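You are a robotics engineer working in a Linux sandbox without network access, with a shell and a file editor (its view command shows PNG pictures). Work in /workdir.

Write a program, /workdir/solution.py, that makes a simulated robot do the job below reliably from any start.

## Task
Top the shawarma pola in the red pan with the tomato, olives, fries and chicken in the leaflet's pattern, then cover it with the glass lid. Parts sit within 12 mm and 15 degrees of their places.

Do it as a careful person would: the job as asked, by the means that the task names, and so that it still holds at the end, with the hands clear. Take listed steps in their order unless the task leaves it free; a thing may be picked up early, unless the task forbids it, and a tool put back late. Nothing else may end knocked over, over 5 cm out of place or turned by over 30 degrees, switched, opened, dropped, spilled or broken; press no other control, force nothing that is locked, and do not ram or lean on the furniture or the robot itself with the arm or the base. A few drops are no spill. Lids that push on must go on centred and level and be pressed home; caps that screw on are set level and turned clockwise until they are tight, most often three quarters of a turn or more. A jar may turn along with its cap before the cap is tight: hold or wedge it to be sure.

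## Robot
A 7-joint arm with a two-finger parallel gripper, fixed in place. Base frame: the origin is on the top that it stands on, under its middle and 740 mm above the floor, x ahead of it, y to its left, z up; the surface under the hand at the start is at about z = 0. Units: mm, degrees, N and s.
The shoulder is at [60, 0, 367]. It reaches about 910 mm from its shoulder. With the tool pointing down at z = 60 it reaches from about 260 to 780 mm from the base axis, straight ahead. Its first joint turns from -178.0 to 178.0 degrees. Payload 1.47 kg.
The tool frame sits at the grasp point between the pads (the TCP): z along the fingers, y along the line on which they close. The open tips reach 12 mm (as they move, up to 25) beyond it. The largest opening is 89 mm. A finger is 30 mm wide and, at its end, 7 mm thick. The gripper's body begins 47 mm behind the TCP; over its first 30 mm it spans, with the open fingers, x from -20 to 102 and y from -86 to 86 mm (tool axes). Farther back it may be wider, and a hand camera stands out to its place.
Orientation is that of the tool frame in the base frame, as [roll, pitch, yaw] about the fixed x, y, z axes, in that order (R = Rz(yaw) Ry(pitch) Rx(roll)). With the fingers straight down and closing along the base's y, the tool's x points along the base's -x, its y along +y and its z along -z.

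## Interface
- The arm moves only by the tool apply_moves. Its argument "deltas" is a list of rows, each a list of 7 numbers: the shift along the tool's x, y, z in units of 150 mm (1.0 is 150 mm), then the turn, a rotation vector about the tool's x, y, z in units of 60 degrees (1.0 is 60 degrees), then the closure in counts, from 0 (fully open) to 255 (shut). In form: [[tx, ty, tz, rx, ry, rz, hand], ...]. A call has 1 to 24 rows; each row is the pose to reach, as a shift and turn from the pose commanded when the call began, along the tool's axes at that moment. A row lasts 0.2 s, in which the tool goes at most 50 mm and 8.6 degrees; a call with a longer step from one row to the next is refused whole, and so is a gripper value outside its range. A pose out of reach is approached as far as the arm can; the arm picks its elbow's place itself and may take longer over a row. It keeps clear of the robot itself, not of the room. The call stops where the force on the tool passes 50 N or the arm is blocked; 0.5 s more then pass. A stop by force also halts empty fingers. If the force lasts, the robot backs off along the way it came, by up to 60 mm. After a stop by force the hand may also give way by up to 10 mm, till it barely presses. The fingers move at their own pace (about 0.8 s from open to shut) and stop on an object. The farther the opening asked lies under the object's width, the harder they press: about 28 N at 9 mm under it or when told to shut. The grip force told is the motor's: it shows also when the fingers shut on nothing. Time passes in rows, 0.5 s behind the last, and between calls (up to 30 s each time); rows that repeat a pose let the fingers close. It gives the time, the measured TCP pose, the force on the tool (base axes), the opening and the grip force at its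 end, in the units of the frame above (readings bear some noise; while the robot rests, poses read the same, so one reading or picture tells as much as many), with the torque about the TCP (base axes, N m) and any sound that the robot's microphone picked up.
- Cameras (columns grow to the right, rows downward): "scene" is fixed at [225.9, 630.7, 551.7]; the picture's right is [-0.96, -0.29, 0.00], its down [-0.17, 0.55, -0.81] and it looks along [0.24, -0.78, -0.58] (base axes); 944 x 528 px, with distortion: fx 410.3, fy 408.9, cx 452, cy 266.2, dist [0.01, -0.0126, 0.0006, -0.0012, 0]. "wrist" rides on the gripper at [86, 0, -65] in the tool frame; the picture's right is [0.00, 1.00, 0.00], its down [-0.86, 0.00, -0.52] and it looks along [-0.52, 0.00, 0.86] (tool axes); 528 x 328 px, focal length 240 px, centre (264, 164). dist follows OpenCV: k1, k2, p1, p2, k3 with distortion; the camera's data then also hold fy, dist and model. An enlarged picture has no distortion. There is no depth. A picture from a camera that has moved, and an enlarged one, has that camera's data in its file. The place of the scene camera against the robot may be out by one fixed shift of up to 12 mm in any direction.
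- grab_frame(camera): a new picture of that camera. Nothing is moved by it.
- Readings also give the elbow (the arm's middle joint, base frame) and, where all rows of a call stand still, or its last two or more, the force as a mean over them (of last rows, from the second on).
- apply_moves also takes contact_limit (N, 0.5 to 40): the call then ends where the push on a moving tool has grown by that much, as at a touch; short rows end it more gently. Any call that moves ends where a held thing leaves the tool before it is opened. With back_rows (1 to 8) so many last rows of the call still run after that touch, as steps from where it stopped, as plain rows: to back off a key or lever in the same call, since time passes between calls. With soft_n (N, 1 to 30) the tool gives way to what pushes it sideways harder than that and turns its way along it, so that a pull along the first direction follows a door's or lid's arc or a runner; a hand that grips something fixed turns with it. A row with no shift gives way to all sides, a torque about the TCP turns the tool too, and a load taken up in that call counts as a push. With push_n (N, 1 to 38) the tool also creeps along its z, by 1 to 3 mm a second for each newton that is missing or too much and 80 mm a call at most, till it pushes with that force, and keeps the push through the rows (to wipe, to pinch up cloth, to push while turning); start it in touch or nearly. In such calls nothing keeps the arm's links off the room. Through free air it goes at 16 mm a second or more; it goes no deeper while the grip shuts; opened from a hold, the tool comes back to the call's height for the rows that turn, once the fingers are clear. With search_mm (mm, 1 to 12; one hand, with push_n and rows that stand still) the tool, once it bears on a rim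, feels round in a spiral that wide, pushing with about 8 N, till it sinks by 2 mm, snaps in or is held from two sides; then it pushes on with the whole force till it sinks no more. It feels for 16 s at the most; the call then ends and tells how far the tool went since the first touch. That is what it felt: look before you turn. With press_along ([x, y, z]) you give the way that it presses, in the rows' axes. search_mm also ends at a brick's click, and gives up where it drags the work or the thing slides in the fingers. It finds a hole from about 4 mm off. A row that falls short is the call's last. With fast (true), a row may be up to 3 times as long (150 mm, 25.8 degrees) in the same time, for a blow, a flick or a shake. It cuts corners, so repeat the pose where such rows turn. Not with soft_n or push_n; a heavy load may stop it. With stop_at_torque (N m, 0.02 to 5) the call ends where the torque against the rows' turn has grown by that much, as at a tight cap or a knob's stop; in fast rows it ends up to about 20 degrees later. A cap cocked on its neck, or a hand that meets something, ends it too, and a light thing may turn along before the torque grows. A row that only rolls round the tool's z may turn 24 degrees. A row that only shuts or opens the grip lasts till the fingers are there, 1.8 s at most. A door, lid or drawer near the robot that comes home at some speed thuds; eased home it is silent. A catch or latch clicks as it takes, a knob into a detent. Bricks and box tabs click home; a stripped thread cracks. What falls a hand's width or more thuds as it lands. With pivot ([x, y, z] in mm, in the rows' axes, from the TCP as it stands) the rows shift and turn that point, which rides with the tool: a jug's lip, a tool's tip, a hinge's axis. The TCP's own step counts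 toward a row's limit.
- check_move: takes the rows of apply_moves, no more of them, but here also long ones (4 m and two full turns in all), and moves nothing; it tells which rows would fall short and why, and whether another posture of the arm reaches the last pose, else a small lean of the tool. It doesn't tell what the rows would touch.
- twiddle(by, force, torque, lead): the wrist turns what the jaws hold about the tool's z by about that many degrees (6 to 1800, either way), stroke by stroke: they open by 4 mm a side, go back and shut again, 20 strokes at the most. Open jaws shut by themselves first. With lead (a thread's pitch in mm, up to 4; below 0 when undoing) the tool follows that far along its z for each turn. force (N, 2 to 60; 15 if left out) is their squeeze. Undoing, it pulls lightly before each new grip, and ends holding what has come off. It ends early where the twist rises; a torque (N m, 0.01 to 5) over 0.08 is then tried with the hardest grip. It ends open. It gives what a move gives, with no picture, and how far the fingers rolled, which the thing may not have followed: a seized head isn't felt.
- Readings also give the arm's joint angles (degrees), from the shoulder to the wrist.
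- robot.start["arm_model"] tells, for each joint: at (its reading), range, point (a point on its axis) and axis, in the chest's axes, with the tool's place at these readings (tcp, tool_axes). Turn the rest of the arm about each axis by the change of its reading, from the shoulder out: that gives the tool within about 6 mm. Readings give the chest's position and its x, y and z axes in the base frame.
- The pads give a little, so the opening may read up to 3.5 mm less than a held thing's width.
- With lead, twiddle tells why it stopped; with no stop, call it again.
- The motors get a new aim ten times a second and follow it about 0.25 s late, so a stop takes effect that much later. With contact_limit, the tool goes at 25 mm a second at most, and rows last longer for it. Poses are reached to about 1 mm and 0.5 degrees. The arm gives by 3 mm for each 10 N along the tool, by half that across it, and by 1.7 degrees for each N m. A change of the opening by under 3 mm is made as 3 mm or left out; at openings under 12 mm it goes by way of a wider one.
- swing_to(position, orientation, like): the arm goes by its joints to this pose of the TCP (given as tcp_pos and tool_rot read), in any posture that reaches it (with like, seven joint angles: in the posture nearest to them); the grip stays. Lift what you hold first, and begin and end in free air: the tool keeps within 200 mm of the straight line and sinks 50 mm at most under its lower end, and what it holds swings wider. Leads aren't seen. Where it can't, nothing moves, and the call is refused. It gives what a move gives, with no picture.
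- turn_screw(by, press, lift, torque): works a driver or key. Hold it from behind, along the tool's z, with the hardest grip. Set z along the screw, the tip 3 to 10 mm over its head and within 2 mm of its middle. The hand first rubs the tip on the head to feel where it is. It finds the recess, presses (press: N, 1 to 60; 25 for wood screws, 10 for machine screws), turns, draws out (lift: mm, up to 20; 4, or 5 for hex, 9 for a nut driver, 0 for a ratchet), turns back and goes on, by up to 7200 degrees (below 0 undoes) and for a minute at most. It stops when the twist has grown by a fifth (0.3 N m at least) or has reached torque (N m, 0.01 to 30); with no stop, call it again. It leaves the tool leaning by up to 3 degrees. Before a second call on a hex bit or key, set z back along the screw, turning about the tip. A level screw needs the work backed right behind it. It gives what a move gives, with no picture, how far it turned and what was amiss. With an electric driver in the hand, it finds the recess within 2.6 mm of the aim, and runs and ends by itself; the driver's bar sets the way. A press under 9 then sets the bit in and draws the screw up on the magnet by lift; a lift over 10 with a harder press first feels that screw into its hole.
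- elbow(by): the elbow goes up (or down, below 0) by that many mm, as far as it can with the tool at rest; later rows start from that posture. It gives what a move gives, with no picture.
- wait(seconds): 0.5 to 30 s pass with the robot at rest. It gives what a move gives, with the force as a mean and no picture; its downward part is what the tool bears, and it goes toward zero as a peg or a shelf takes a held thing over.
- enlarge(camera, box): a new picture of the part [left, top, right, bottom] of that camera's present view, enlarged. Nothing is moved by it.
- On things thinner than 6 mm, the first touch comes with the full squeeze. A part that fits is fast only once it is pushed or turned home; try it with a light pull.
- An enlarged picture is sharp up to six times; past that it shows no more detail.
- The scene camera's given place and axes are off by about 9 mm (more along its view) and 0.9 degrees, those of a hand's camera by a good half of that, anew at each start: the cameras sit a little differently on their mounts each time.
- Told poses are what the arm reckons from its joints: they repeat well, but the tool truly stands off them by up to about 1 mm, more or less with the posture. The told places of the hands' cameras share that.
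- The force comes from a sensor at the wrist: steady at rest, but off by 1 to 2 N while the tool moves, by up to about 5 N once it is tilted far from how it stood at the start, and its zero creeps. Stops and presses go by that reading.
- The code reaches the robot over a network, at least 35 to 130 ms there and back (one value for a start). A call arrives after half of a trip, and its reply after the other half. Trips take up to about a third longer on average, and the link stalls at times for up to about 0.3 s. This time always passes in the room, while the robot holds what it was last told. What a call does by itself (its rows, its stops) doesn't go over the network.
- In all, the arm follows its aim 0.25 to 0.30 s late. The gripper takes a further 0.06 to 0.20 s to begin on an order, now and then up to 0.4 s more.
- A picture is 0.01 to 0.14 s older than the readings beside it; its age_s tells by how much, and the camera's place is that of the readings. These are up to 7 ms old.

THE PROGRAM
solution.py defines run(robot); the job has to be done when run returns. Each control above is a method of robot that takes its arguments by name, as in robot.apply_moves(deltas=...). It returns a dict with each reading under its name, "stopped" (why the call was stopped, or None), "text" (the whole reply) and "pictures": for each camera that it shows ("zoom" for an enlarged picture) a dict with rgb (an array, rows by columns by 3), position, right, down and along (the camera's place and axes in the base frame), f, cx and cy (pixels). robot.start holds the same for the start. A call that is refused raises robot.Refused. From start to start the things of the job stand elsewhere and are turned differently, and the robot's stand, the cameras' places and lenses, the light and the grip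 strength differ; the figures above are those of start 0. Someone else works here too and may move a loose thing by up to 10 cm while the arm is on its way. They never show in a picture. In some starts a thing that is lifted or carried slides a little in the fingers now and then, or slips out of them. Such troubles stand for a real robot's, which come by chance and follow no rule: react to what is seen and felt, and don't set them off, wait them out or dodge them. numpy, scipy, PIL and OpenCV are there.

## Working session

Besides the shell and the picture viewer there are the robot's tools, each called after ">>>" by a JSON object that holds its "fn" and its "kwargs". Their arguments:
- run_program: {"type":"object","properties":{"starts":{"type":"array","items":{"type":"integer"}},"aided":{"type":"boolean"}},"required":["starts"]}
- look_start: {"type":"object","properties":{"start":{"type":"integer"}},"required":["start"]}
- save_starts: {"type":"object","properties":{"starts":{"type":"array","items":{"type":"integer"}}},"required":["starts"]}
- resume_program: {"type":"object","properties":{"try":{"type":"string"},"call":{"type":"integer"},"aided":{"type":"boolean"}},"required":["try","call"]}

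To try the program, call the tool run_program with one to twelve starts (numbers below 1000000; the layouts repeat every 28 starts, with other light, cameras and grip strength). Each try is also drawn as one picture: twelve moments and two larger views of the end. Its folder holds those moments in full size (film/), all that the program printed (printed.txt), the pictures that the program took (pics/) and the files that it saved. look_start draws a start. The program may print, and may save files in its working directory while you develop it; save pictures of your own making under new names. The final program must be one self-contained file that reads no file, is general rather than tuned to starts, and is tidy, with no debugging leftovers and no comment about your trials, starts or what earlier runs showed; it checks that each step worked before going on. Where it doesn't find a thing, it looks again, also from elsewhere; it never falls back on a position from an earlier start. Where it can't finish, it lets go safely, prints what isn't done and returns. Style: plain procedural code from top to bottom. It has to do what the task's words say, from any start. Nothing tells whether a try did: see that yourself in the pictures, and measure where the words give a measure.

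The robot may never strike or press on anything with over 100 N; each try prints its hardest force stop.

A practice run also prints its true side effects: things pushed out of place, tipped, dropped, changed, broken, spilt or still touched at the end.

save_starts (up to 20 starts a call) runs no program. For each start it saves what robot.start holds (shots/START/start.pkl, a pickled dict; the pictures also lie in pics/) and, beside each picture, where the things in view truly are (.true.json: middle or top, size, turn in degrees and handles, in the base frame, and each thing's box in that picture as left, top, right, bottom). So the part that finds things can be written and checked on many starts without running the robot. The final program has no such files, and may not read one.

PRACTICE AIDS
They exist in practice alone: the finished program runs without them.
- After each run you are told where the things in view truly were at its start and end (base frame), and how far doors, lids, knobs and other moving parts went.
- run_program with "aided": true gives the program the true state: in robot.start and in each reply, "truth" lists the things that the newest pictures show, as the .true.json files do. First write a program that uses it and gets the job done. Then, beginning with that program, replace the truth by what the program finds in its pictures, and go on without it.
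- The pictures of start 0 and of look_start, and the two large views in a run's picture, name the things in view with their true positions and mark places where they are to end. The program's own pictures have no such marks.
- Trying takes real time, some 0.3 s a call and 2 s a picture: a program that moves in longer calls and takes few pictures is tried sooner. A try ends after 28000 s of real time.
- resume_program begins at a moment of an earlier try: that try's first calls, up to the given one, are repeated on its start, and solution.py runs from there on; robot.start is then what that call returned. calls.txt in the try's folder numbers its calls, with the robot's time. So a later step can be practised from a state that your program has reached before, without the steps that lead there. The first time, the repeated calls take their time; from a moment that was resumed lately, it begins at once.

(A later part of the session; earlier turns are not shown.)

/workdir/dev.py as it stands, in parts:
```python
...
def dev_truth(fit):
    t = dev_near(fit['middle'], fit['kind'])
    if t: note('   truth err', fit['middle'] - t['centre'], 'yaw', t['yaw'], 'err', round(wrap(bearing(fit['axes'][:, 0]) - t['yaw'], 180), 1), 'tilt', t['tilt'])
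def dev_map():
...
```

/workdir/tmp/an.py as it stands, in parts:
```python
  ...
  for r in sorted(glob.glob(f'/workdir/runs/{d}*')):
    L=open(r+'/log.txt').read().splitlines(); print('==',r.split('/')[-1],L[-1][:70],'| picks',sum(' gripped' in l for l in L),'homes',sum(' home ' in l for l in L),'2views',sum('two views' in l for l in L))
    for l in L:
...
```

```bash
cd /workdir; for s in 1 2 3 5 6 13 24 26; do echo $s $(grep -h "gripped\|lowered" runs/019_start$s/log.txt | head -2 | sed 's/  */ /g') "|" $(grep -h "two views" -A1 runs/019_start$s/log.txt | grep -v "^--" | sed 's/  */ /g; s/c[0-9]* //; s/two views//; s/truth err/ERR/' | cut -c1-90); done; grep -h "lid at\|lid levels" runs/019_*/log.txt | sed 's/  */ /g' | cut -c1-110
```

```text
1 43.1 c29 gripped 31.1 3.0 50.4 c34 lowered -0.3 31.1 2.3 | 35.0 [736.6 111.7 15. ] 0.0 tilt 0.0 [0. 0. 1.] share 0.91 35.0 misfit tomato 0 20.01 124.7 [265.5 115.6 15. ] -5.0 tilt 0.0 [0. 0. 1.] share 0.8 124.7 ERR [ 1.5 -0.4 0. ] yaw -60.0 err 55.0 tilt 0 293.7 [ 359.1 -207.8 16. ] 27.0 tilt 0.0 [0. 0. 1.] share 0.81 293.7 ERR [ 2.1 -0.8 0. ] yaw -152.0 err -1.0 tilt 0
2 124.3 c89 gripped 31.6 2.8 139.4 c103 gripped 31.6 3.2 | 181.3 [402.6 84.6 9.3] -65.1 tilt 44.39 [-0.6 -0.3 0.7] share 0.82 181.3 ERR [ 1.6 0.6 -0.7] yaw -51.0 err -14.1 tilt 37 260.4 [282.9 82.9 9.2] 164.8 tilt 41.42 [-0. 0.7 0.7] share 0.83 260.4 ERR [ 1.9 -0.1 -0.8] yaw -167.0 err -28.2 tilt 43
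3 48.0 c29 gripped 32.0 2.3 55.3 c34 lowered 0.2 31.7 1.9 | 38.2 [761.8 123.6 6.6] 5.0 tilt 5.84 [-0.1 -0.1 1. ] share 0.9 38.2 misfit tomato 0 22.35 174.1 [219.9 133.4 8.8] -49.8 tilt 34.41 [-0.4 -0.3 0.8] share 0.85 174.1 ERR [ 0.9 0.4 -1.2] yaw 175.0 err -44.8 tilt 40 600.1 [292. 121.4 18.3] 162.9 tilt 11.18 [0.2 0.1 1. ] share 0.8 600.1 ERR [2. 1.4 0.3] yaw 169.0 err -6.1 tilt 0
5 240.8 c244 gripped 17.9 13.8 272.3 c263 lowered 0.9 17.9 14.7 | 328.6 [321.7 134.1 9.6] 0.0 tilt 85.0 [ 0. -1. 0.1] share 0.79 328.6 ERR [-0.3 0.1 0.6] yaw 0.0 err 0.0 tilt 90 418.0 [215.5 119.8 19.1] 180.0 tilt 40.0 [0. 0.6 0.8] share 0.79 418.0 ERR [-0.5 -0.2 4.1] yaw 168.0 err 12.0 tilt 0
6 68.0 c53 gripped 31.2 2.4 75.2 c58 lowered 1.1 31.2 2.5 | 58.4 [722.6 134.9 13.3] 164.2 tilt 33.72 [0.1 0.5 0.8] share 0.94 58.4 misfit tomato 0 20.68 216.6 [224.8 122.4 15. ] -5.0 tilt 0.0 [0. 0. 1.] share 0.77 216.6 ERR [-303.2 211.4 -20. ] yaw -1.0 err -4.0 tilt 0
13 37.9 c25 gripped 31.5 2.8 45.9 c30 lowered 0.3 31.5 2.3 | 97.0 [293.7 118.7 15.7] -5.0 tilt 5.0 [ 0.1 -0. 1. ] share 0.81 97.0 ERR [1.7 0.7 0.7] yaw 170.0 err 5.0 tilt 0 278.4 [ 284.5 -210.3 6. ] 93.0 tilt 0.0 [0. 0. 1.] share 0.82 278.4 ERR [ 0.5 -0.3 -10. ] yaw -86.0 err -1.0 tilt 0 547.6 [223.5 137.7 9.3] 99.0 tilt 19.73 [0.1 0.3 0.9] share 0.88 547.6 ERR [ 1.5 0.7 -5.7] yaw 100.0 err -1.0 tilt 30
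24 38.4 c25 gripped 31.6 2.5 45.6 c30 lowered 0.1 31.6 1.8 | 244.9 [ 297.1 -220.3 17.6] 121.4 tilt 21.88 [ 0.2 -0.3 0.9] share 0.74 244.9 ERR [ 1.1 -0.3 1.6] yaw -60.0 err 1.4 tilt 19 329.3 [ 222.1 -191.9 16. ] 141.0 tilt 0.0 [0. 0. 1.] share 0.83 329.3 ERR [ 1.1 -0.9 0. ] yaw 142.0 err -1.0 tilt 0 552.9 [342.8 133.7 9.5] 6.5 tilt 21.77 [0.3 0.2 0.9] share 0.71 552.9 ERR [ 2.8 -0.3 -3.5] yaw -173.0 err -0.5 tilt 33
26 40.6 c25 gripped 31.7 2.8 47.6 c30 lowered 0.4 31.7 2.6 | 282.7 [ 305.1 -217.2 18.6] 105.4 tilt 3.51 [-0.1 -0.1 1. ] share 0.62 282.7 ERR [0.1 0.8 3.6] yaw 102.0 err 3.4 tilt 17
 678.9 c591 lid levels 8 0.36 10 0.99 [845.8 -65. 70. ] [845.1 -65.7 70. ]
 678.9 c591 lid at [845.5 -65.2 10. ] [290.8 -20.9]
 729.3 c635 lid levels 59 1.57 59 1.57 [554.8 -45.3 119. ] [555.5 -43.9 119. ]
 729.3 c635 lid at [555. -44.9 59. ] [ 0.2 -0.5]
 579.8 c477 lid levels 8 0.58 10 1.4 [879.5 -5.5 70. ] [878.1 -5.5 70. ]
 579.8 c477 lid at [879. -5.5 10. ] [321.9 36.2]
 609.4 c496 lid levels 60 0.14 59 0.7 [556.9 -41.3 119. ] [557.6 -41.3 119. ]
 609.4 c496 lid at [557.1 -41.3 59. ] [0. 0.5]
 591.4 c471 lid levels 12 0.21 10 1.4 [907.8 0.8 70. ] [909.2 0.8 70. ]
 591.4 c471 lid at [908.2 0.8 10. ] [349.6 46.1]
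 633.3 c514 lid at None None
 675.3 c547 lid levels 8 1.89 10 2.21 [874.2 -60.8 70. ] [872.1 -60.1 70. ]
 675.3 c547 lid at [873.5 -60.6 10. ] [320.7 -15. ]
 703.6 c564 lid levels 56 1.63 59 2.52 [554.4 -44.6 119. ] [552.3 -43.2 119. ]
 703.6 c564 lid at [553.7 -44.2 59. ] [0.8 1.4]
 637.8 c466 lid levels 11 0.7 10 0.99 [893.5 -67. 70. ] [894.2 -66.3 70. ]
 637.8 c466 lid at [893.7 -66.8 10. ] [340.6 -22. ]
 670.0 c485 lid levels 59 0.7 59 0.7 [553.9 -45. 119. ] [553.9 -45.7 119. ]
 670.0 c485 lid at [553.9 -45.2 59. ] [ 0.8 -0.4]
 590.8 c465 lid levels 13 0.67 10 1.98 [886.2 -41. 70. ] [887.7 -42.4 70. ]
 590.8 c465 lid at [886.7 -41.5 10. ] [334.7 3.9]
 616.1 c482 lid levels 59 1.57 59 1.57 [554.1 -44.8 119. ] [554.8 -43.4 119. ]
 616.1 c482 lid at [554.3 -44.3 59. ] [2.3 1.1]
```

```bash
cd /workdir; ls; wc -l src/*; cat src/a_const.py src/b_motion.py
```

```text
build.py
core.py
data.py
dev.py
lib0.py
mont.py
pics
runs
shots
solution.py
src
start0
tmp
  143 src/a_const.py
  118 src/b_motion.py
  157 src/c_pics.py
  163 src/d_scene.py
   82 src/e_pieces.py
  185 src/f_plan.py
  469 src/g_job.py
 1317 total
"""Top the pola with tomato, olives, fries and chicken as the leaflet shows, then put the lid on.

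Units are mm and degrees in the base frame. A pose is [x, y, z, yaw, lean_x, lean_y]: at yaw 0 the
hand camera is on the side away from the robot, and the lean tips the fingers that way from plumb.
"""
import cv2
import numpy as np
from scipy import ndimage
from scipy.optimize import least_squares
from scipy.spatial.transform import Rotation

# Heights above the table, and sizes of the kitchenware.
MAT_Z, POLA_Z, RIM_Z = 10, 30, 65
POLA_RADIUS, PAN_RADIUS = 120.6, 124.5
HANDLE_REACH, HANDLE_WIDTH, HANDLE_Z = 158, 72, 53
LID_HEIGHT, KNOB_WIDTH, KNOB_HEIGHT = 60, 38, 13
SEAT_Z = 59  # the lid's foot when it sits in the pan's rim
LEAFLET_WIDTH, LEAFLET_HEIGHT, LEAFLET_DEPTH = 428, 265, 160
TABLE_BORDER = 40  # bare table between the mat and the front edge
STAND_FRONT, STAND_SIDE, STAND_Z = 135, 140, 105

# Length, width and height of each topping, in the leaflet's order.
SIZES = {'tomato': (34, 34, 10), 'olive': (19, 19, 10), 'fry': (64, 12, 12), 'chicken': (34, 23, 16)}
# The leaflet's pattern: count, radius, first bearing from the handles' axis, turn from the radius.
PATTERN = {'tomato': (1, 0, 0, 0), 'olive': (6, 50, 30, 0), 'fry': (6, 68, 0, 0), 'chicken': (6, 88, 30, 90)}

SHIFT_ALLOWED, TURN_ALLOWED = 12, 15

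# The opening that holds each topping. The tomato is soft and bears only a light grip.
GRIPS = {'tomato': 30.5, 'olive': 11, 'fry': 4, 'chicken': 14}

# The hand above its fingers, as x, y and z ranges in the tool frame: body, plug, camera and wrist.
HAND_BOXES = [((-38, 38), (-55, 55), (-170, -47)), ((-58, -38), (-25, 25), (-125, -77)),
              ((62, 108), (-25, 25), (-95, -46)), ((-55, 55), (-55, 55), (-340, -170))]
CAMERA = np.array([86, 0, -65])
SHOULDER = np.array([60, 0])
WIDE_OPEN = 89
HOME, HOME_JOINTS = (450, -45, 260), [0, 0, 0, 140, 0, 40, 0]

PLAN_Z = 20       # the level onto which pictures are flattened
CARRY_Z = 108     # at this height the fingers and what they hold pass over the pan
HOPELESS = 150    # a pose that costs this much is not tried

arm = {}
world = {}


class Unfinished(Exception):
    """A step that the rest depends on could not be done."""


# ---------------------------------------------------------------- geometry

def unit(angle):
    return np.stack([np.cos(np.radians(angle)), np.sin(np.radians(angle))], -1)


def bearing(vector):
    return np.degrees(np.arctan2(vector[..., 1], vector[..., 0]))


def wrap(angle, period=360):
    return (angle + period / 2) % period - period / 2


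def length(vector):
    return np.linalg.norm(vector, axis=-1)


def rotation(order, *angles):
    """Rotation matrices for every combination of these angles about the named fixed axes."""
    combinations = np.stack(np.meshgrid(*angles, indexing='ij'), -1).reshape(-1, len(order))
    return Rotation.from_euler(order, combinations, degrees=True).as_matrix()


def pose(position, yaw=0.0, lean=(0.0, 0.0)):
    return np.array([*position, yaw, *lean], float)


def tool_axes(poses):
    none = np.zeros_like(poses[..., 0])
    lean = Rotation.from_rotvec(np.stack([poses[..., 5], -poses[..., 4], none], -1), degrees=True)
    yaw = Rotation.from_rotvec(np.stack([none, none, poses[..., 3]], -1), degrees=True)
    return (lean * yaw).as_matrix() * [1, -1, -1]


def circle(radius, z, centre=(0, 0)):
    return np.column_stack([centre + radius * unit(np.arange(0, 360, 10)), np.full(36, z)])


def lattice(*ranges, spacing):
    """Points that fill a box."""
    ticks = [np.linspace(low, high, int(np.ceil(abs(high - low) / spacing)) + 1) for low, high in ranges]
    return np.stack(np.meshgrid(*ticks), -1).reshape(-1, len(ranges))


def shape(kind):
    """Points on the outside of a topping, about its middle."""
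    half = np.array(SIZES[kind]) / 2
    if kind == 'fry':
        return lattice((-1, 1), (-1, 1), (-1, 1), spacing=2) * half
    if kind == 'chicken':
        return np.vstack([circle(np.sqrt(1 - z * z), z) for z in (-0.97, -0.75, -0.4, 0, 0.4, 0.75, 0.97)]) * half
    waist = 0.87 if kind == 'olive' else 0.97
    return np.vstack([circle(waist, -1), circle(1, -0.3), circle(1, 0.3), circle(waist, 1)]) * half


def tip_length(opening):
    """How far the fingertips reach beyond the TCP."""
    return np.sqrt(55 ** 2 - (opening / 2 - 9) ** 2) - 30


def finger_boxes(opening):
    """One finger with its linkage, as x, y and z ranges in the tool frame."""
    tip, inner = tip_length(opening), opening / 2
    return [((-15.5, 15.5), (inner, inner + 7), (tip - 14, tip)),
            ((-16, 16), (inner, inner + 14), (tip - 50, tip - 14)),
            ((-20, 20), (inner, inner + 30), (tip - 62, tip - 50)),
            ((-20, 20), (0, min(inner + 52, 88)), (tip - 85, tip - 62))]


def block(middle, yaw, half, top, rounding=0):
    """An upright box with rounded corners that stands on the table."""
    return {'middle': np.array(middle[:2], float), 'yaw': yaw, 'half': np.array(half), 'top': top,
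            'rounding': rounding}


def outside(box, points):
    """The level distance of points from a block, negative within it."""
    local = (points[..., :2] - box['middle']) @ unit(box['yaw'] + np.array([0, 90])).T
    beyond = np.abs(local) - box['half'] + box['rounding']
    return length(np.maximum(beyond, 0)) + np.minimum(beyond.max(-1), 0) - box['rounding']


def in_pan(points):
    return length(points[..., :2] - world['pan']) < PAN_RADIUS


def ground(points, margin=0):
    """The height of what lies under these points: pola, mat or table."""
    return np.where(in_pan(points), POLA_Z, np.where(outside(world['mat'], points) < margin, MAT_Z, 0))


# ---------------------------------------------------------------- moving

def take_reading(reply, yaw):
    """Note the hand's pose, with its yaw counted on from about this one, and the state of arm and fingers."""
    axes = Rotation.from_euler('xyz', reply['tool_rot'], degrees=True).as_matrix()
    lean = unit(bearing(axes[:, 2])) * np.degrees(np.arccos(np.clip(-axes[2, 2], -1, 1)))
    turned = -bearing(axes[:, 0] @ tool_axes(pose((0, 0, 0), 0, lean)))
    arm.update(pose=pose(reply['tcp_pos'], yaw + wrap(turned - yaw), lean), joints=reply['joint angles'],
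               width=reply['grip_width'], holding=reply['finger_force'] > 0.8 and reply['grip_width'] > 6)


def path(ways, step=45, turn=8.3):
    """Poses in even steps along straight lines from the present pose through these."""
    poses, start = [], arm['pose']
    for end in ways:
        change = end - start
        count = int(np.ceil(max(length(change[:3]) / step, (abs(change[3]) + length(change[4:])) / turn)))
        poses += [start + change * number / count for number in range(1, count + 1)]
        start = end
    return np.array(poses or [start])


def rows(start, poses):
    axes = tool_axes(start)
    shifts = (poses[:, :3] - start[:3]) @ axes / 150
    turns = Rotation.from_matrix(axes.T @ tool_axes(poses)).as_rotvec(degrees=True) / 60
    return [row + [arm['closure']] for row in np.hstack([shifts, turns]).tolist()]


def reachable(ways):
    return 'would fall short' not in arm['robot'].check_move(deltas=rows(arm['pose'], path(ways, 1000, 90)[:24]))


def follow(poses, **options):
    """Go through these poses, one to a row; false if the arm is stopped or falls short."""
    for first in range(0, len(poses), 24):
        part = poses[first:first + 24]
        reply = arm['robot'].apply_moves(deltas=rows(poses[first - 1] if first else arm['pose'], part), **options)
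        take_reading(reply, part[-1, 3])
        dev_move(reply, part[-1], options)  # dev
        if reply['stopped'] or np.abs(arm['pose'] - part[-1]).max() > 5:
            return False
    return True


def set_opening(opening):
    """Ask for an opening; the fingers take it up during the next move."""
    arm['closure'] = round(255 * (1 - min(opening, WIDE_OPEN) / WIDE_OPEN))


def grip(opening):
    set_opening(opening)
    follow(path([]))


def raised(where, z):
    return pose((*where[:2], max(where[2], z)), where[3], where[4:])


def backed(where, distance):
    """The pose drawn back along the fingers."""
    return pose(where[:3] - distance * tool_axes(where)[:, 2], where[3], where[4:])


def hover(where):
    """The pose above a grasp from which the hand can leave; close to its base the arm must stay low."""
    return raised(backed(where, 20), np.interp(length(where[:2] - SHOULDER), (160, 240), (75, CARRY_Z)))


def free_air(where):
    """The nearest pose in which the hand can turn, clear of the pan, the lid, the leaflet and the robot."""
    where = raised(where, CARRY_Z + (0 if world['lid'] is None else world['lid'][2] - MAT_Z))
    if world['leaflet'] is not None:
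        middle, _, back = leaflet_frame()
        ahead = -back / LEAFLET_DEPTH
        where[:2] += ahead * max(0, 100 - (where[:2] - middle) @ ahead)
    where[0] = max(where[0], 290 + 3 * max(0, where[4]) + 0.35 * (where[2] - CARRY_Z))
    return where


def route(start, end):
    return [free_air(start), free_air(end), end]


def travel(end):
    return follow(path(route(arm['pose'], end)))


def lower(end, push=4):
    """Ease the hand down to a pose; returns how far above it a touch ended the move."""
    near, last = backed(end, 20), backed(end, 6)
    creep = [last + (end - last) * share for share in (1 / 3, 2 / 3, 1)]
    follow(np.vstack([path([near, last], 20), creep]), contact_limit=push)
    return arm['pose'][2] - end[2]


def lift():
    return follow(path([backed(arm['pose'], 20), hover(arm['pose'])], 20))


def go_home():
    """Bring the open hand before the robot and the arm into its plainest posture."""
    set_opening(WIDE_OPEN)
    if not travel(pose(HOME)):
        travel(pose(HOME, arm['pose'][3]))
    try:
        reply = arm['robot'].swing_to(position=list(HOME), orientation=[180, 0, 0], like=HOME_JOINTS)
        take_reading(reply, 0)
    except arm['robot'].Refused:
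        take_reading(arm['robot'].elbow(by=300), arm['pose'][3])
    note('home', np.array(arm['joints']).round())  # dev


def contorted():
    """Whether the elbow has swung far to one side or the wrist has rolled over."""
    return np.any(np.abs(arm['joints'][0:5:2]) > (75, 50, 75))
```

```bash
cd /workdir; cat src/c_pics.py src/d_scene.py
```

```text
# ---------------------------------------------------------------- pictures

def mounted(picture, error):
    """The picture's camera, corrected by a shift and a turn of its mount."""
    axes = np.column_stack([picture['right'], picture['down'], picture['along']])
    return {'origin': picture['position'] + axes @ error[:3],
            'axes': axes @ Rotation.from_rotvec(error[3:], degrees=True).as_matrix(),
            'f': picture['f'], 'centre': np.array([picture['cx'], picture['cy']])}


def project(view, points):
    seen = (points - view['origin']) @ view['axes']
    return seen[..., :2] / np.maximum(seen[..., 2:], 1) * view['f'] + view['centre']


def at_height(view, points, z):
    """Where the lines of sight through these points meet the level z."""
    rays = points - view['origin']
    return view['origin'] + rays * (z - view['origin'][2]) / rays[..., 2:]


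def sight(view, pixels, z):
    """Where the lines of sight through these pixels meet the level z."""
    rays = np.column_stack([(pixels - view['centre']) / view['f'], np.ones(len(pixels))])
    return at_height(view, view['origin'] + rays @ view['axes'].T, z)


def fill(size, corners):
    """A mask of the convex hull of these pixels."""
    hull = cv2.convexHull(np.round(np.clip(corners, -3e4, 3e4) * 16).astype(np.int32))
    return cv2.fillConvexPoly(np.zeros(size, np.uint8), hull, 1, shift=4) > 0


def covered(view, points):
    return fill(view['rgb'].shape[:2], project(view, points))


def sample(view, image, points):
    """The values of an image of this view at points in space, zero beyond its edge."""
    pixels = project(view, points).astype(np.float32)
    return cv2.remap(image.astype(np.float32), pixels, None, cv2.INTER_LINEAR)


def as_view(picture, hand):
    """A picture with its corrected camera and a mask of what the fingers and their load leave open."""
    view = mounted(picture, world['camera error'])
    view.update(picture=picture, hand=hand, rgb=cv2.GaussianBlur(picture['rgb'].astype(np.float32), (0, 0), 0.7))
    view['open'] = np.ones(view['rgb'].shape[:2], bool)
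    where, opening, loaded = hand
    load = [((-55, 55), (0, opening / 2), (5, 30))] if loaded else []
    for ranges in finger_boxes(opening) + load:
        corners = lattice(*(np.array(ranges) + [-4, 4]), spacing=200)
        for side in (1, -1):
            view['open'] &= ~covered(view, where[:3] + corners * [1, side, 1] @ tool_axes(where).T)
    return view


def colours(view, points, mask=True):
    """The colour, hue and saturation at a grid of points, and whether each is in sight."""
    rgb = sample(view, view['rgb'], points)
    logs = np.log(rgb + 4) - world['white']
    red, yellow = logs[..., 0] - logs[..., 1], logs[..., 1] - logs[..., 2]
    return {'view': view, 'points': points, 'rgb': rgb, 'seen': sample(view, view['open'] & mask, points) > 0.99,
            'framed': sample(view, np.ones(view['open'].shape), points) > 0.99,
            'hue': np.degrees(np.arctan2(yellow, red)), 'saturation': np.hypot(red, yellow)}


def flatten(view, middle, reach, step, mask=True, z=PLAN_Z):
    """The view as a plan of the square about a place."""
    ticks = np.arange(-reach, reach + step / 2, step)
    x, y = np.meshgrid(middle[0] + ticks, middle[1] + ticks)
    return {**colours(view, np.stack([x, y, np.full_like(x, z)], -1), mask), 'step': step}


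def balance_white(picture):
    """Take the camera's colour cast from the green of the mat."""
    rgb = picture['rgb'].astype(np.float32)
    green = (rgb[..., 1] > 1.12 * rgb[..., 0]) & (rgb[..., 1] > 1.12 * rgb[..., 2])
    if green.mean() > 0.02:
        world['white'] = (np.median(np.log(rgb[green] + 4), 0) - [-0.38, 0, -0.32]).astype(np.float32)


def disc(diameter, step):
    cells = int(diameter / step / 2) * 2 + 1
    return cv2.getStructuringElement(cv2.MORPH_ELLIPSE, (cells, cells))


def strokes(span, step):
    half = int(span / step / 2)
    return [fill((2 * half + 1,) * 2, half + half * unit(np.array([angle, angle + 180]))).astype(np.uint8)
            for angle in range(0, 180, 15)]


def backdrop(plan, values, stencils):
    """The values with every peak levelled into which none of the stencils fits."""
    values = np.where(plan['framed'], values, 1e3).astype(np.float32)
    return np.max([cv2.morphologyEx(values, cv2.MORPH_OPEN, stencil) for stencil in stencils], 0)


def patch_areas(mask, step):
    """For each cell, the area of the patch that it belongs to."""
    labels = ndimage.label(mask)[0]
    return np.bincount(labels.ravel())[labels] * step ** 2 * mask


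def coloured(plan, kind):
    """The cells of a plan that have the colour of this kind of thing."""
    hue, saturation, rgb, step = plan['hue'], plan['saturation'], plan['rgb'], plan['step']
    light = rgb.max(-1)
    grey = (saturation < 0.22) | ((hue < 15) & (hue > -120) & (saturation < 0.45))
    if kind == 'mat':
        mask = (hue > 108) & (saturation > 0.25)
    elif kind == 'pola':
        mask = (hue > 40) & (hue < 108) & (saturation > 0.1) & (rgb[..., 1] > 0.7 * rgb[..., 0])
    elif kind == 'paper':
        mask = grey & (light > 80)
    elif kind == 'knob':
        mask = (grey | ((hue < 55) & (saturation < 0.35))) & (light < 215)
    elif kind == 'tomato':
        mask = (hue > -15) & (hue < 33) & (saturation > np.where(hue < 22, 0.4, 0.6))
    elif kind == 'olive':
        dark = np.where(plan['seen'], 6 - np.log(light + 4), 0)
        dull = np.where(grey & plan['seen'], -np.log(np.maximum(saturation * (hue > 15), 0.04)), -np.log(saturation + 0.04))
        stencils = strokes(50, step)
        darker, duller = (values - backdrop(plan, values, stencils) for values in (dark, dull))
        mask = (grey & (darker + 0.3 * duller > 0.4) & (darker > -0.1)) | ((darker > 0.55) & (saturation < 0.6))
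    elif kind == 'fry':
        yellow = np.where((hue > 58) & (hue < 108), saturation, 0)
        mask = (yellow > 0.45) & (yellow > backdrop(plan, yellow, [disc(30, step)]) + 0.12)
    else:
        brown = (hue > 28) & (hue < np.where(light > 245, 90, 61)) & (saturation > 0.22)
        glow = np.where(brown, rgb[..., 0] + rgb[..., 1], 0)
        mask = glow > 1.15 * backdrop(plan, glow, strokes(55, step)) + 5
    return (mask | (patch_areas(~mask, step) < 100)) & plan['seen']


def votes(plan, mask):
    """1 where a plan shows the thing, -1 where it shows something else, 0 where it shows nothing."""
    cells = np.where(plan['seen'], 2.0 * mask - 1, 0).astype(np.float32)
    return cv2.GaussianBlur(cells, (0, 0), 1)


def match(plan, evidence, body, near):
    """Slide the outline that a body would show near a place over the evidence.

    Returns the votes that it gathers (mm2), their share of its area, and its best place in the plan.
    """
    view, step, z = plan['view'], plan['step'], plan['points'][0, 0, 2]
    outline = (at_height(view, near + body, z) - at_height(view, near, z))[:, :2] / step
    half = int(np.abs(outline).max() + 3 / step) + 1
    inside = fill((2 * half + 1,) * 2, outline + half).astype(np.float32)
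    fringe = cv2.dilate(inside, disc(5, step)) - inside
    scores = cv2.filter2D(evidence, -1, inside - 0.3 * fringe, borderType=cv2.BORDER_CONSTANT)
    best = np.unravel_index(scores.argmax(), scores.shape)
    return scores[best] * step ** 2, scores[best] / (inside.sum() + 0.3 * fringe.sum()), plan['points'][best]


# ---------------------------------------------------------------- finding the kitchenware

def table_plan(views, kind, z):
    """The cells of the table at a level, and which of them have this colour in any of the views."""
    plans = [flatten(view, (560, -100), 560, 2.5, z=z) for view in views]
    return plans[0]['points'][..., :2], np.any([coloured(plan, kind) for plan in plans], 0)


def find_mat(views):
    cells, green = table_plan(views, 'mat', MAT_Z)
    cells = cells[patch_areas(ndimage.binary_opening(green, disc(8, 2.5)), 2.5) > 8000]
    if not len(cells):
        return None
    middle, size, yaw = cv2.minAreaRect(cells.astype(np.float32))
    return block(middle, yaw, np.array(size) / 2 + 1, MAT_Z)


def find_leaflet(views):
    """The two ends of the leaflet's lower edge; it stands behind the mat and faces it."""
    cells, paper = table_plan(views, 'paper', 0)
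    from_mat = cells - world['mat']['middle']
    paper &= (outside(world['mat'], cells) > 5) & (from_mat[..., 1] < 0) & (np.abs(from_mat[..., 0]) < 430)
    cells = cells[patch_areas(ndimage.binary_opening(ndimage.binary_fill_holes(paper), np.ones((9, 9))), 2.5) > 6000]
    if not len(cells):
        return None
    normals = unit(np.arange(50, 130, 0.5))
    fronts = [cells[cells @ normal > (cells @ normal).max() - 10] for normal in normals]
    best = np.argmax([len(front) for front in fronts])
    normal, along = normals[best], normals[best][::-1] * [1, -1]
    ends = fronts[best] @ along
    if abs(np.ptp(ends) - LEAFLET_WIDTH) > 30:
        return None
    return np.outer([ends.min() - 2, ends.max() + 2], along) + normal * ((cells @ normal).max() + 2)


def spot_pan(view, near, reach):
    """The rough middle of the pola and how much of it shows."""
    plan = flatten(view, near, reach + POLA_RADIUS, 3, z=POLA_Z)
    mask = coloured(plan, 'pola') & (outside(world['mat'], plan['points']) < 40)
    _, share, middle = match(plan, votes(plan, mask), circle(POLA_RADIUS, 0), np.append(near, POLA_Z))
    return share, middle[:2]


def pola_edge(view, middle):
    """The pixels at which the pale pola meets the pan's dark wall."""
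    rays, radii = unit(np.arange(0, 360, 3)), np.arange(106, 135, 0.5)
    points = np.dstack([middle + rays[:, None] * radii[:, None], np.full((len(rays), len(radii)), POLA_Z)])
    drop = -ndimage.gaussian_filter1d(sample(view, view['rgb'][..., 0], points), 2, axis=1, order=1)
    steepest = drop.max(1, keepdims=True)
    weights = np.maximum(drop - steepest / 2, 0) * (np.abs(radii - radii[drop.argmax(1), None]) < 4) + 1e-9
    edge = np.column_stack([middle + rays * np.average(0 * drop + radii, 1, weights)[:, None], points[:, 0, 2]])
    in_sight = (sample(view, view['open'], points).min(1) > 0.99) & (rays @ (view['origin'][:2] - middle) < 105)
    return project(view, edge[in_sight & (steepest[:, 0] > 2)])


def off_circle(view, pixels, middle):
    return length(sight(view, pixels, POLA_Z)[:, :2] - middle) - POLA_RADIUS


def find_pan(view, near):
    """The middle of the pan, or None unless the view shows enough of the pola's edge."""
    share, middle = spot_pan(view, near, 120)
    pixels = pola_edge(view, middle)
    if share < 0.3 or len(pixels) < 35:
        return None
    fit = least_squares(lambda guess: off_circle(view, pixels, guess), middle, loss='soft_l1', f_scale=0.3)
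    return fit.x if np.median(np.abs(fit.fun)) < 1.5 else None


def fit_camera(views, near):
    """The error of the camera's mount and the pan's middle that make the pola the same circle in all views."""
    edges = [pola_edge(view, spot_pan(view, near, 40)[1]) for view in views]
    if min(map(len, edges)) < 35:
        return None

    def misfit(guess):
        rings = [off_circle(mounted(view['picture'], guess[:6]), pixels, guess[6:])
                 for view, pixels in zip(views, edges)]
        return np.concatenate(rings + [guess[:3] / 5, guess[3:6] / 0.5])

    fit = least_squares(misfit, np.r_[np.zeros(6), near], loss='soft_l1', f_scale=0.3)
    return fit.x if np.percentile(np.abs(fit.fun), 80) < 1.5 else None


def find_handles(views):
    """The bearing of the axis through the pan's handles."""
    angles = np.arange(0, 180, 0.5)
    bar = lattice((HANDLE_REACH - 7, HANDLE_REACH - 3), (-20, 20), spacing=4)
    legs = lattice((133, 146), (27, 31), spacing=2)
    loop = np.vstack([bar, legs, legs * [1, -1]])
    loops = np.column_stack([np.vstack([loop, -loop]), np.full(2 * len(loop), HANDLE_Z)])
    points = np.append(world['pan'], 0) + loops @ rotation('z', angles).transpose(0, 2, 1)
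    darkness = 0
    for view in views:
        shade = np.log(view['rgb'].max(-1) + 10)
        dark = np.minimum(cv2.morphologyEx(shade, cv2.MORPH_BLACKHAT, disc(25, 1)), 0.6) * view['open']
        darkness = darkness + sample(view, dark, points).mean(1)
    darkness = ndimage.gaussian_filter1d(darkness, 2, mode='wrap')
    return angles[darkness.argmax()] if darkness.max() > 1.5 * np.median(darkness) + 0.1 else None


def knob_shape():
    """Points on the lid's knob, about the middle of its top."""
    return np.vstack([circle(KNOB_WIDTH / 2 - 2, 0), circle(KNOB_WIDTH / 2, -2), circle(KNOB_WIDTH / 2, -KNOB_HEIGHT)])


def spot_knob(view, near, reach):
    """How well the knob shows within reach of where its top should be, and its place."""
    plan = flatten(view, near, reach + KNOB_WIDTH / 2, 0.5, z=near[2])
    return match(plan, votes(plan, coloured(plan, 'knob')), knob_shape(), near)[1:]


def find_lid(view, near, reach, step):
    """The middle of the lid's foot, near a place on its level: a knob amid glass within a metal rim."""
    plan = flatten(view, near, reach + KNOB_WIDTH, step, z=near[2] + LID_HEIGHT)
    dark = coloured(plan, 'knob')
    wide = ndimage.binary_opening(dark | ~plan['seen'], disc(24, step), border_value=1)
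    labels, count = ndimage.label(dark & wide & (patch_areas(wide, step) < 3000))
    best, found = 0.25, None
    for label in range(1, count + 1):
        patch = labels == label
        _, share, top = match(plan, votes(plan, patch), knob_shape(), plan['points'][patch].mean(0))
        rim, glass = (colours(view, circle(radius, near[2] + 8, top[:2])[None]) for radius in (119, 85))
        if min(rim['seen'].sum(), glass['seen'].sum()) > 8 and outside(world['mat'], top) < 20:
            share *= np.mean((rim['hue'] < 108)[rim['seen']] | (rim['saturation'] < 0.25)[rim['seen']])
            if share > best and np.mean(glass['hue'][glass['seen']] > 55) > 0.45:
                best, found = share, top - [0, 0, LID_HEIGHT]
    return found


def handle_blocks():
    return [block(world['pan'] + unit(angle) * (HANDLE_REACH - 18), angle, (18, HANDLE_WIDTH / 2), RIM_Z, 10)
            for angle in (world['handles'], world['handles'] + 180)]


def leaflet_frame():
    """The middle of the leaflet's lower edge, half that edge, and the way to the top of its back."""
    first, last = world['leaflet']
    half = (last - first) / 2
    return first + half, half, unit(bearing(half) - 90) * LEAFLET_DEPTH


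def bare(view):
    """The pixels that show pola, mat or table, and not the pan's wall, the lid or the leaflet."""
    pan = world['pan']
    solids = [np.vstack([circle(PAN_RADIUS + 2, z, pan) for z in (MAT_Z + 6, RIM_Z + 2)])]
    for angle in (world['handles'], world['handles'] + 180):
        corners = lattice((120, HANDLE_REACH + 2), (-41, 41), (HANDLE_Z - 8, HANDLE_Z + 8), spacing=100)
        solids.append(np.append(pan, 0) + corners @ rotation('z', angle)[0].T)
    solids.append(lattice((0, STAND_FRONT), (-STAND_SIDE, STAND_SIDE), (0, STAND_Z), spacing=400))
    if world['lid'] is not None:
        lid = world['lid']
        solids.append(np.vstack([circle(PAN_RADIUS + 4, lid[2] + z, lid[:2]) for z in (0, 14)]))
    if world['leaflet'] is not None:
        middle, half, back = leaflet_frame()
        rise = min(1, (view['origin'][2] - 40) / LEAFLET_HEIGHT)
        solids.append(np.array([[*(middle + side * half + up * back), up * LEAFLET_HEIGHT]
                                for side in (-1, 1) for up in (0, rise)]))
    hidden = np.any([covered(view, points) for points in solids], 0)
    pola = covered(view, circle(POLA_RADIUS - 2, POLA_Z, pan)) & covered(view, circle(POLA_RADIUS - 1, RIM_Z, pan))
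    return pola | ~hidden
```

```bash
cd /workdir; cat src/e_pieces.py src/f_plan.py
```

```text
# ---------------------------------------------------------------- finding the toppings

def body(piece):
    return piece['middle'] + shape(piece['kind']) @ piece['axes'].T


def on_table(point):
    """Whether a place is on the part of the table that lies before the robot."""
    mat = world['mat']
    return point[0] > 110 and (point[1] < mat['middle'][1] or outside(mat, point) < TABLE_BORDER)


def resting(view, point, rise):
    """The place on a line of sight that is this high above the pola, the mat or the table."""
    for level in (POLA_Z, MAT_Z, 0):
        place = at_height(view, point, level + rise)
        if ground(place) >= level:
            break
    return place


def best_posture(kind, postures, sightings, near):
    """The piece whose outline best explains the evidence in one or two plans, resting or held up by an edge."""
    best = None
    for axes in postures:
        points = shape(kind) @ axes.T
        rise = points[:, 2].max()
        fits = [match(plan, evidence, points, resting(plan['view'], near, rise)) for plan, evidence in sightings]
        gathered = sum(fit[0] for fit in fits)
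        if best is None or gathered > best[0]:
            best = gathered, axes, rise, fits
    gathered, axes, rise, fits = best
    views, spots = [plan['view'] for plan, _ in sightings], [fit[2] for fit in fits]
    middle = resting(views[0], spots[0], rise)
    if len(views) > 1:
        levels = np.unique(ground(middle + circle(4, 0)))[:, None] + rise
        first, second = (at_height(view, spot, levels) for view, spot in zip(views, spots))
        middle = ((2 * first + second) / 3)[length(first - second).argmin()]
    return {'kind': kind, 'middle': middle, 'axes': axes, 'votes': gathered, 'share': min(fit[1] for fit in fits)}


def at_rest(kind, step):
    """The ways in which a topping rests on level ground, this many degrees apart; olives also stand on edge."""
    yaws = np.arange(0, 180, step)
    if kind == 'olive':
        return np.vstack([rotation('z', [0]), rotation('xz', [90], yaws[::2])])
    return rotation('z', [0] if is_round(kind) else yaws)


def leaning(piece):
    """The ways in which a topping with about this outline may lean or stand."""
    kind = piece['kind']
    if is_round(kind):
        return rotation('xz', (0, 20, 40, 60, 90), np.arange(0, 360, 20))
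    return rotation('xyz', (0, -30, 30), (0, -15, 15, -30, 30), bearing(piece['axes'][:, 0]) + np.arange(-30, 31, 10))


def pieces_in(plan, kind):
    """The toppings of a kind that a plan shows."""
    step, found = plan['step'], []
    postures = at_rest(kind, 6 if kind == 'fry' else 15)
    mask = ndimage.binary_opening(coloured(plan, kind), disc(5, step))
    labels, usual = ndimage.label(mask)[0], SIZES[kind][0] * SIZES[kind][1]
    for label, box in enumerate(ndimage.find_objects(labels), 1):
        patch = labels == label
        count = patch.sum() * step ** 2 / usual
        around = (cv2.dilate(patch.astype(np.uint8), disc(20, step)) > 0) & ~patch & plan['seen']
        if not 0.25 < count < 5 or np.mean(plan['saturation'][around] > 0.18) < 0.55:
            continue
        window = tuple(slice(max(span.start - int(25 / step), 0), span.stop + int(25 / step)) for span in box)
        part = {**plan, 'points': plan['points'][window]}
        evidence = votes(plan, patch)[window]
        for _ in range(int(count / 1.3) + 1):
            piece = best_posture(kind, postures, [(part, evidence)], plan['points'][patch].mean(0))
            if piece['share'] < 0.25:
                break
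            found += [piece] if on_table(piece['middle']) else []
            outline = (at_height(plan['view'], body(piece), PLAN_Z) - part['points'][0, 0])[:, :2] / step
            evidence[cv2.dilate(fill(evidence.shape, outline).astype(np.uint8), disc(6, step)) > 0] = -0.5
    return found


# ---------------------------------------------------------------- choosing poses

def edges(ranges, spacing):
    """Points along the edges of a box."""
    points = lattice(*ranges, spacing=spacing)
    return points[np.isclose(points[..., None], np.array(ranges, float)).any(-1).sum(1) >= 2]


def hand_points(opening):
    finger = np.vstack([edges(ranges, spacing) for ranges, spacing in zip(finger_boxes(opening), (5, 6, 9, 12))])
    return np.vstack([finger, finger * [1, -1, 1]] + [edges(ranges, 20) for ranges in HAND_BOXES])


def tip_corners(opening):
    return lattice((-15.5, 15.5), (-opening / 2 - 7, opening / 2 + 7), (tip_length(opening),) * 2, spacing=8)


def placed(poses, points):
    """Points of the tool frame as they stand in the base frame at each of these poses."""
    return poses[:, None, :3] + points @ tool_axes(poses).transpose(0, 2, 1)


def footprint(piece):
    points, yaw = body(piece), bearing(piece['axes'][:, 0])
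    half = np.abs((points[:, :2] - piece['middle'][:2]) @ unit(yaw + np.array([0, 90])).T).max(0)
    return block(piece['middle'], yaw, half, points[:, 2].max(), 0 if piece['kind'] == 'fry' else 0.9 * half.min())


def obstacles(place, apart_from=None):
    """All that stands near a place, except the pan's wall, as blocks."""
    blocks = handle_blocks() + [block((0, 0), 0, (STAND_FRONT + 3, STAND_SIDE + 3), STAND_Z)]
    if world['lid'] is not None:
        lid = world['lid']
        blocks += [block(lid, 0, (radius, radius), lid[2] + top, radius)
                   for radius, top in ((PAN_RADIUS + 1, 16), (100, 34), (KNOB_WIDTH / 2, LID_HEIGHT))]
    if world['leaflet'] is not None:
        middle, half, back = leaflet_frame()
        blocks += [block(middle + back * (1 + up) / 2, bearing(half), (length(half), LEAFLET_DEPTH * (1 - up) / 2 + 4),
                         LEAFLET_HEIGHT * (up + 0.125)) for up in np.arange(0, 1, 0.125)]
    blocks += [footprint(piece) for piece in world['pieces'] if piece is not apart_from]
    return [box for box in blocks if outside(box, place) < 110 + box['top']]


def clearance(points, blocks):
    """For each set of points, its least distance from the blocks, the pan's wall and the ground."""
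    height = points[..., 2]
    gaps = np.maximum(np.abs(length(points[..., :2] - world['pan']) - PAN_RADIUS + 1.5) - 2, height - RIM_Z)
    for box in blocks:
        low = height < box['top'] + 10
        gaps[low] = np.minimum(gaps[low], np.maximum(outside(box, points[low]), height[low] - box['top']))
    return np.minimum(gaps, height - ground(points) + 6).min(-1)


def stances(yaws, leans, sides):
    """Poses at the origin for every yaw, lean towards the camera's side and lean along the line of closing."""
    yaw, lean, side = (values.ravel() for values in np.meshgrid(yaws, leans, sides))
    tipped = unit(yaw) * lean[:, None] + unit(yaw + 90) * side[:, None]
    return np.column_stack([np.zeros((len(yaw), 3)), wrap(yaw), tipped])


def strain(poses, yaw):
    """The cost of poses to the arm, coming from this yaw.

    It counts turning, leaning, nearing the limits of reach, and pushing the elbow back towards the wall.
    """
    offsets = poses[:, :2] - SHOULDER
    radius, twist = length(offsets), np.abs(poses[:, 3] - bearing(offsets))
    outward = (poses[:, 4:] * offsets).sum(1) / radius
    cramped = 150 + 0.75 * (np.clip(poses[:, 2], 50, 120) - 37) + 3.2 * outward - radius
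    stretched = radius - 710 - 135 * np.sin(np.radians(1.7 * outward))
    backward = 215 + 0.6 * (poses[:, 2] - 120) + 3.2 * outward - radius
    return (0.04 * np.abs(poses[:, 3] - yaw) + 0.02 * twist + 0.5 * np.maximum(twist - 140, 0)
            + 0.3 * length(poses[:, 4:]) + 0.6 * np.maximum(np.maximum(cramped, stretched), 0)
            + 1.5 * np.maximum(backward, 0) * (poses[:, 2] > 120))


def ranked(poses, costs, points, blocks):
    """The best few poses with their costs, counting how closely these points of the hand pass things."""
    totals = np.full(len(costs), np.inf)
    for batch in np.array_split(np.argsort(costs), len(costs) // 60 + 1):
        if costs[batch[0]] > min(totals.min() + 10, HOPELESS):
            break
        totals[batch] = costs[batch] + 1.5 * np.maximum(6 - clearance(placed(poses[batch], points), blocks), 0) ** 2
    return [(totals[index], poses[index]) for index in np.argsort(totals)[:30] if totals[index] < HOPELESS]


def viewpoint(place, distance, unlike=None):
    """A pose from which the hand camera looks steeply down on a place, or from another angle than a view."""
    poses = stances(np.arange(-150, 151, 30), (-20, -10, 0, 15, 30, 45), (-15, 0, 15))
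    axes = tool_axes(poses)
    rays = axes @ [-0.22, 0, 0.975]
    poses[:, :3] = place - axes @ CAMERA
    poses[:, :3] -= rays * np.maximum(distance, (poses[:, 2] - CARRY_Z) / rays[:, 2])[:, None]
    costs = strain(poses, arm['pose'][3]) + 0.02 * np.degrees(np.arccos(-rays[:, 2])) ** 2
    if unlike is not None:
        earlier = (place - unlike['origin']) / length(place - unlike['origin'])
        costs += 3 * np.maximum(32 - np.degrees(np.arccos(np.clip(rays @ earlier, -1, 1))), 0)
    lines = place - rays[:, None] * np.arange(25, 80, 5)[:, None]
    costs += 2 * np.maximum(12 - clearance(lines + [0, 0, 5], handle_blocks()), 0)
    options = ranked(poses, costs, 1.1 * hand_points(WIDE_OPEN), obstacles(place))
    return next((where for _, where in options if reachable(route(arm['pose'], where))), None)


def is_round(kind):
    return SIZES[kind][0] == SIZES[kind][1]


def tilt(kind, axes):
    """By how much a topping with these axes is off lying flat."""
    if kind == 'fry':
        return np.degrees(np.arcsin(np.clip(np.abs(axes[..., 2, 0]), 0, 1)))
    return np.degrees(np.arccos(np.clip(np.abs(axes[..., 2, 2]), 0, 1)))


def grasps(piece, opening):
    """The best poses in which to take a piece across its width so that it can be laid flat."""
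    kind, axes = piece['kind'], piece['axes']
    yaws = bearing(axes[:, 2]) + np.arange(0, 360, 15) if is_round(kind) else bearing(axes[:, 0]) + np.array([0, 180])
    turned = stances(yaws, (-20, -10, 0, 10, 20, 30, 40, 50), (-14, -7, 0, 7, 14))
    tools = tool_axes(turned)
    held = tools.transpose(0, 2, 1) @ axes
    askew = np.degrees(np.arcsin(np.clip(np.abs(held[:, 1, 0 if kind == 'fry' else 2]), 0, 1)))
    left_tilted = np.min([tilt(kind, tool @ held) for tool in tool_axes(stances(0, (-15, 0, 15), 0))], 0)
    basis = 0.04 * askew ** 2 + 0.02 * left_tilted ** 2
    poses, costs, tip = [], [], tip_length(SIZES[kind][1])
    for along in (-24, -12, 0, 12, 24) if kind == 'fry' else (0,):
        for across in (-10, -5, 0, 5, 10):
            trial = turned.copy()
            trial[:, :3] = piece['middle'] + along * axes[:, 0] - tools @ [across, 0, tip - 8]
            corners = placed(trial, tip_corners(opening))
            rise = np.maximum(ground(corners, 2) + 1.5 - corners[..., 2], 0).max(1) / -tools[:, 2, 2]
            trial[:, :3] -= tools[:, :, 2] * rise[:, None]
            poses.append(trial)
            costs.append(basis + 2 * np.maximum(rise - 4.5, 0) ** 2 + 0.05 * across ** 2 + 0.4 * abs(along))
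    poses, costs = np.vstack(poses), np.concatenate(costs)
    for missed in world['missed']:
        costs += 30 * np.exp(-length((poses - missed) / [15, 15, 15, 30, 10, 10]) ** 2)
    return ranked(poses, costs + strain(poses, arm['pose'][3]), hand_points(opening), obstacles(piece['middle'], piece))


def drops(piece, grasp, slot):
    """The best poses in which to let go of a piece, taken in this grasp, so that it lies in a slot [x, y, yaw]."""
    kind, tool = piece['kind'], tool_axes(grasp)
    held, offset = tool.T @ piece['axes'], (piece['middle'] - grasp[:3]) @ tool
    opening, poses = SIZES[kind][1] + 7, []
    for stance in stances(0, (-20, -15, -10, 0, 10, 20, 30, 40), (-7, 0, 7)):
        heading = bearing((tool_axes(stance) @ held)[:, 0])
        yaws = slot[2] - heading + np.arange(0, 360, 15 if is_round(kind) else 180)
        poses.append(stances(yaws, stance[4], stance[5]))
    poses = np.vstack(poses)
    tools, load = tool_axes(poses), offset + shape(kind) @ held.T
    poses[:, :3] = [*slot[:2], ground(slot)] - tools @ offset
    under_load, under_tips = (placed(poses, points)[..., 2].min(1) for points in (load, tip_corners(opening)))
    poses[:, 2] += ground(slot) + np.maximum(0.7 - under_load, 1.2 - under_tips)
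    fall = np.maximum(under_load - under_tips, 0)
    costs = strain(poses, grasp[3]) + 0.03 * tilt(kind, tools @ held) ** 2 + 0.5 * fall ** 2
    return ranked(poses, costs, np.vstack([hand_points(opening), load]), obstacles(slot, piece))


def plan_pick(piece, slot):
    """The grasp and opening that serve best for bringing a piece to a slot, or None."""
    width, options = SIZES[piece['kind']][1], []
    takes = [(cost + extra, grasp, width + play) for play, extra in ((11, 0), (6, 10))
             for cost, grasp in grasps(piece, width + play)]
    for cost, grasp, opening in sorted(takes, key=lambda take: take[0]):
        if len(options) > 3 and cost > min(option[0] for option in options):
            break
        options += [(cost + more, grasp, opening, drop) for more, drop in drops(piece, grasp, slot)[:1]]
    for cost, grasp, opening, drop in sorted(options, key=lambda option: option[0])[:15]:
        there = route(arm['pose'], hover(grasp)) + [grasp, hover(grasp)]
        if reachable(there + route(hover(grasp), hover(drop)) + [drop]):
            note('plan', round(cost, 1), 'grasp', grasp, opening, 'drop', drop)  # dev
            return grasp, opening
    return None


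def spare_slot():
    """The most open place on the mat between the robot and the pan."""
    places = lattice((280, 420), world['mat']['middle'][1] + np.array([-110, 110]), (MAT_Z + 5,) * 2, spacing=20)
    room = length(places[:, :2] - world['pan']) - PAN_RADIUS - 20
    for box in obstacles(places.mean(0)) + [footprint(piece) for piece in world['pieces']]:
        room = np.minimum(room, outside(box, places))
    return np.append(places[room.argmax(), :2], 0)
```

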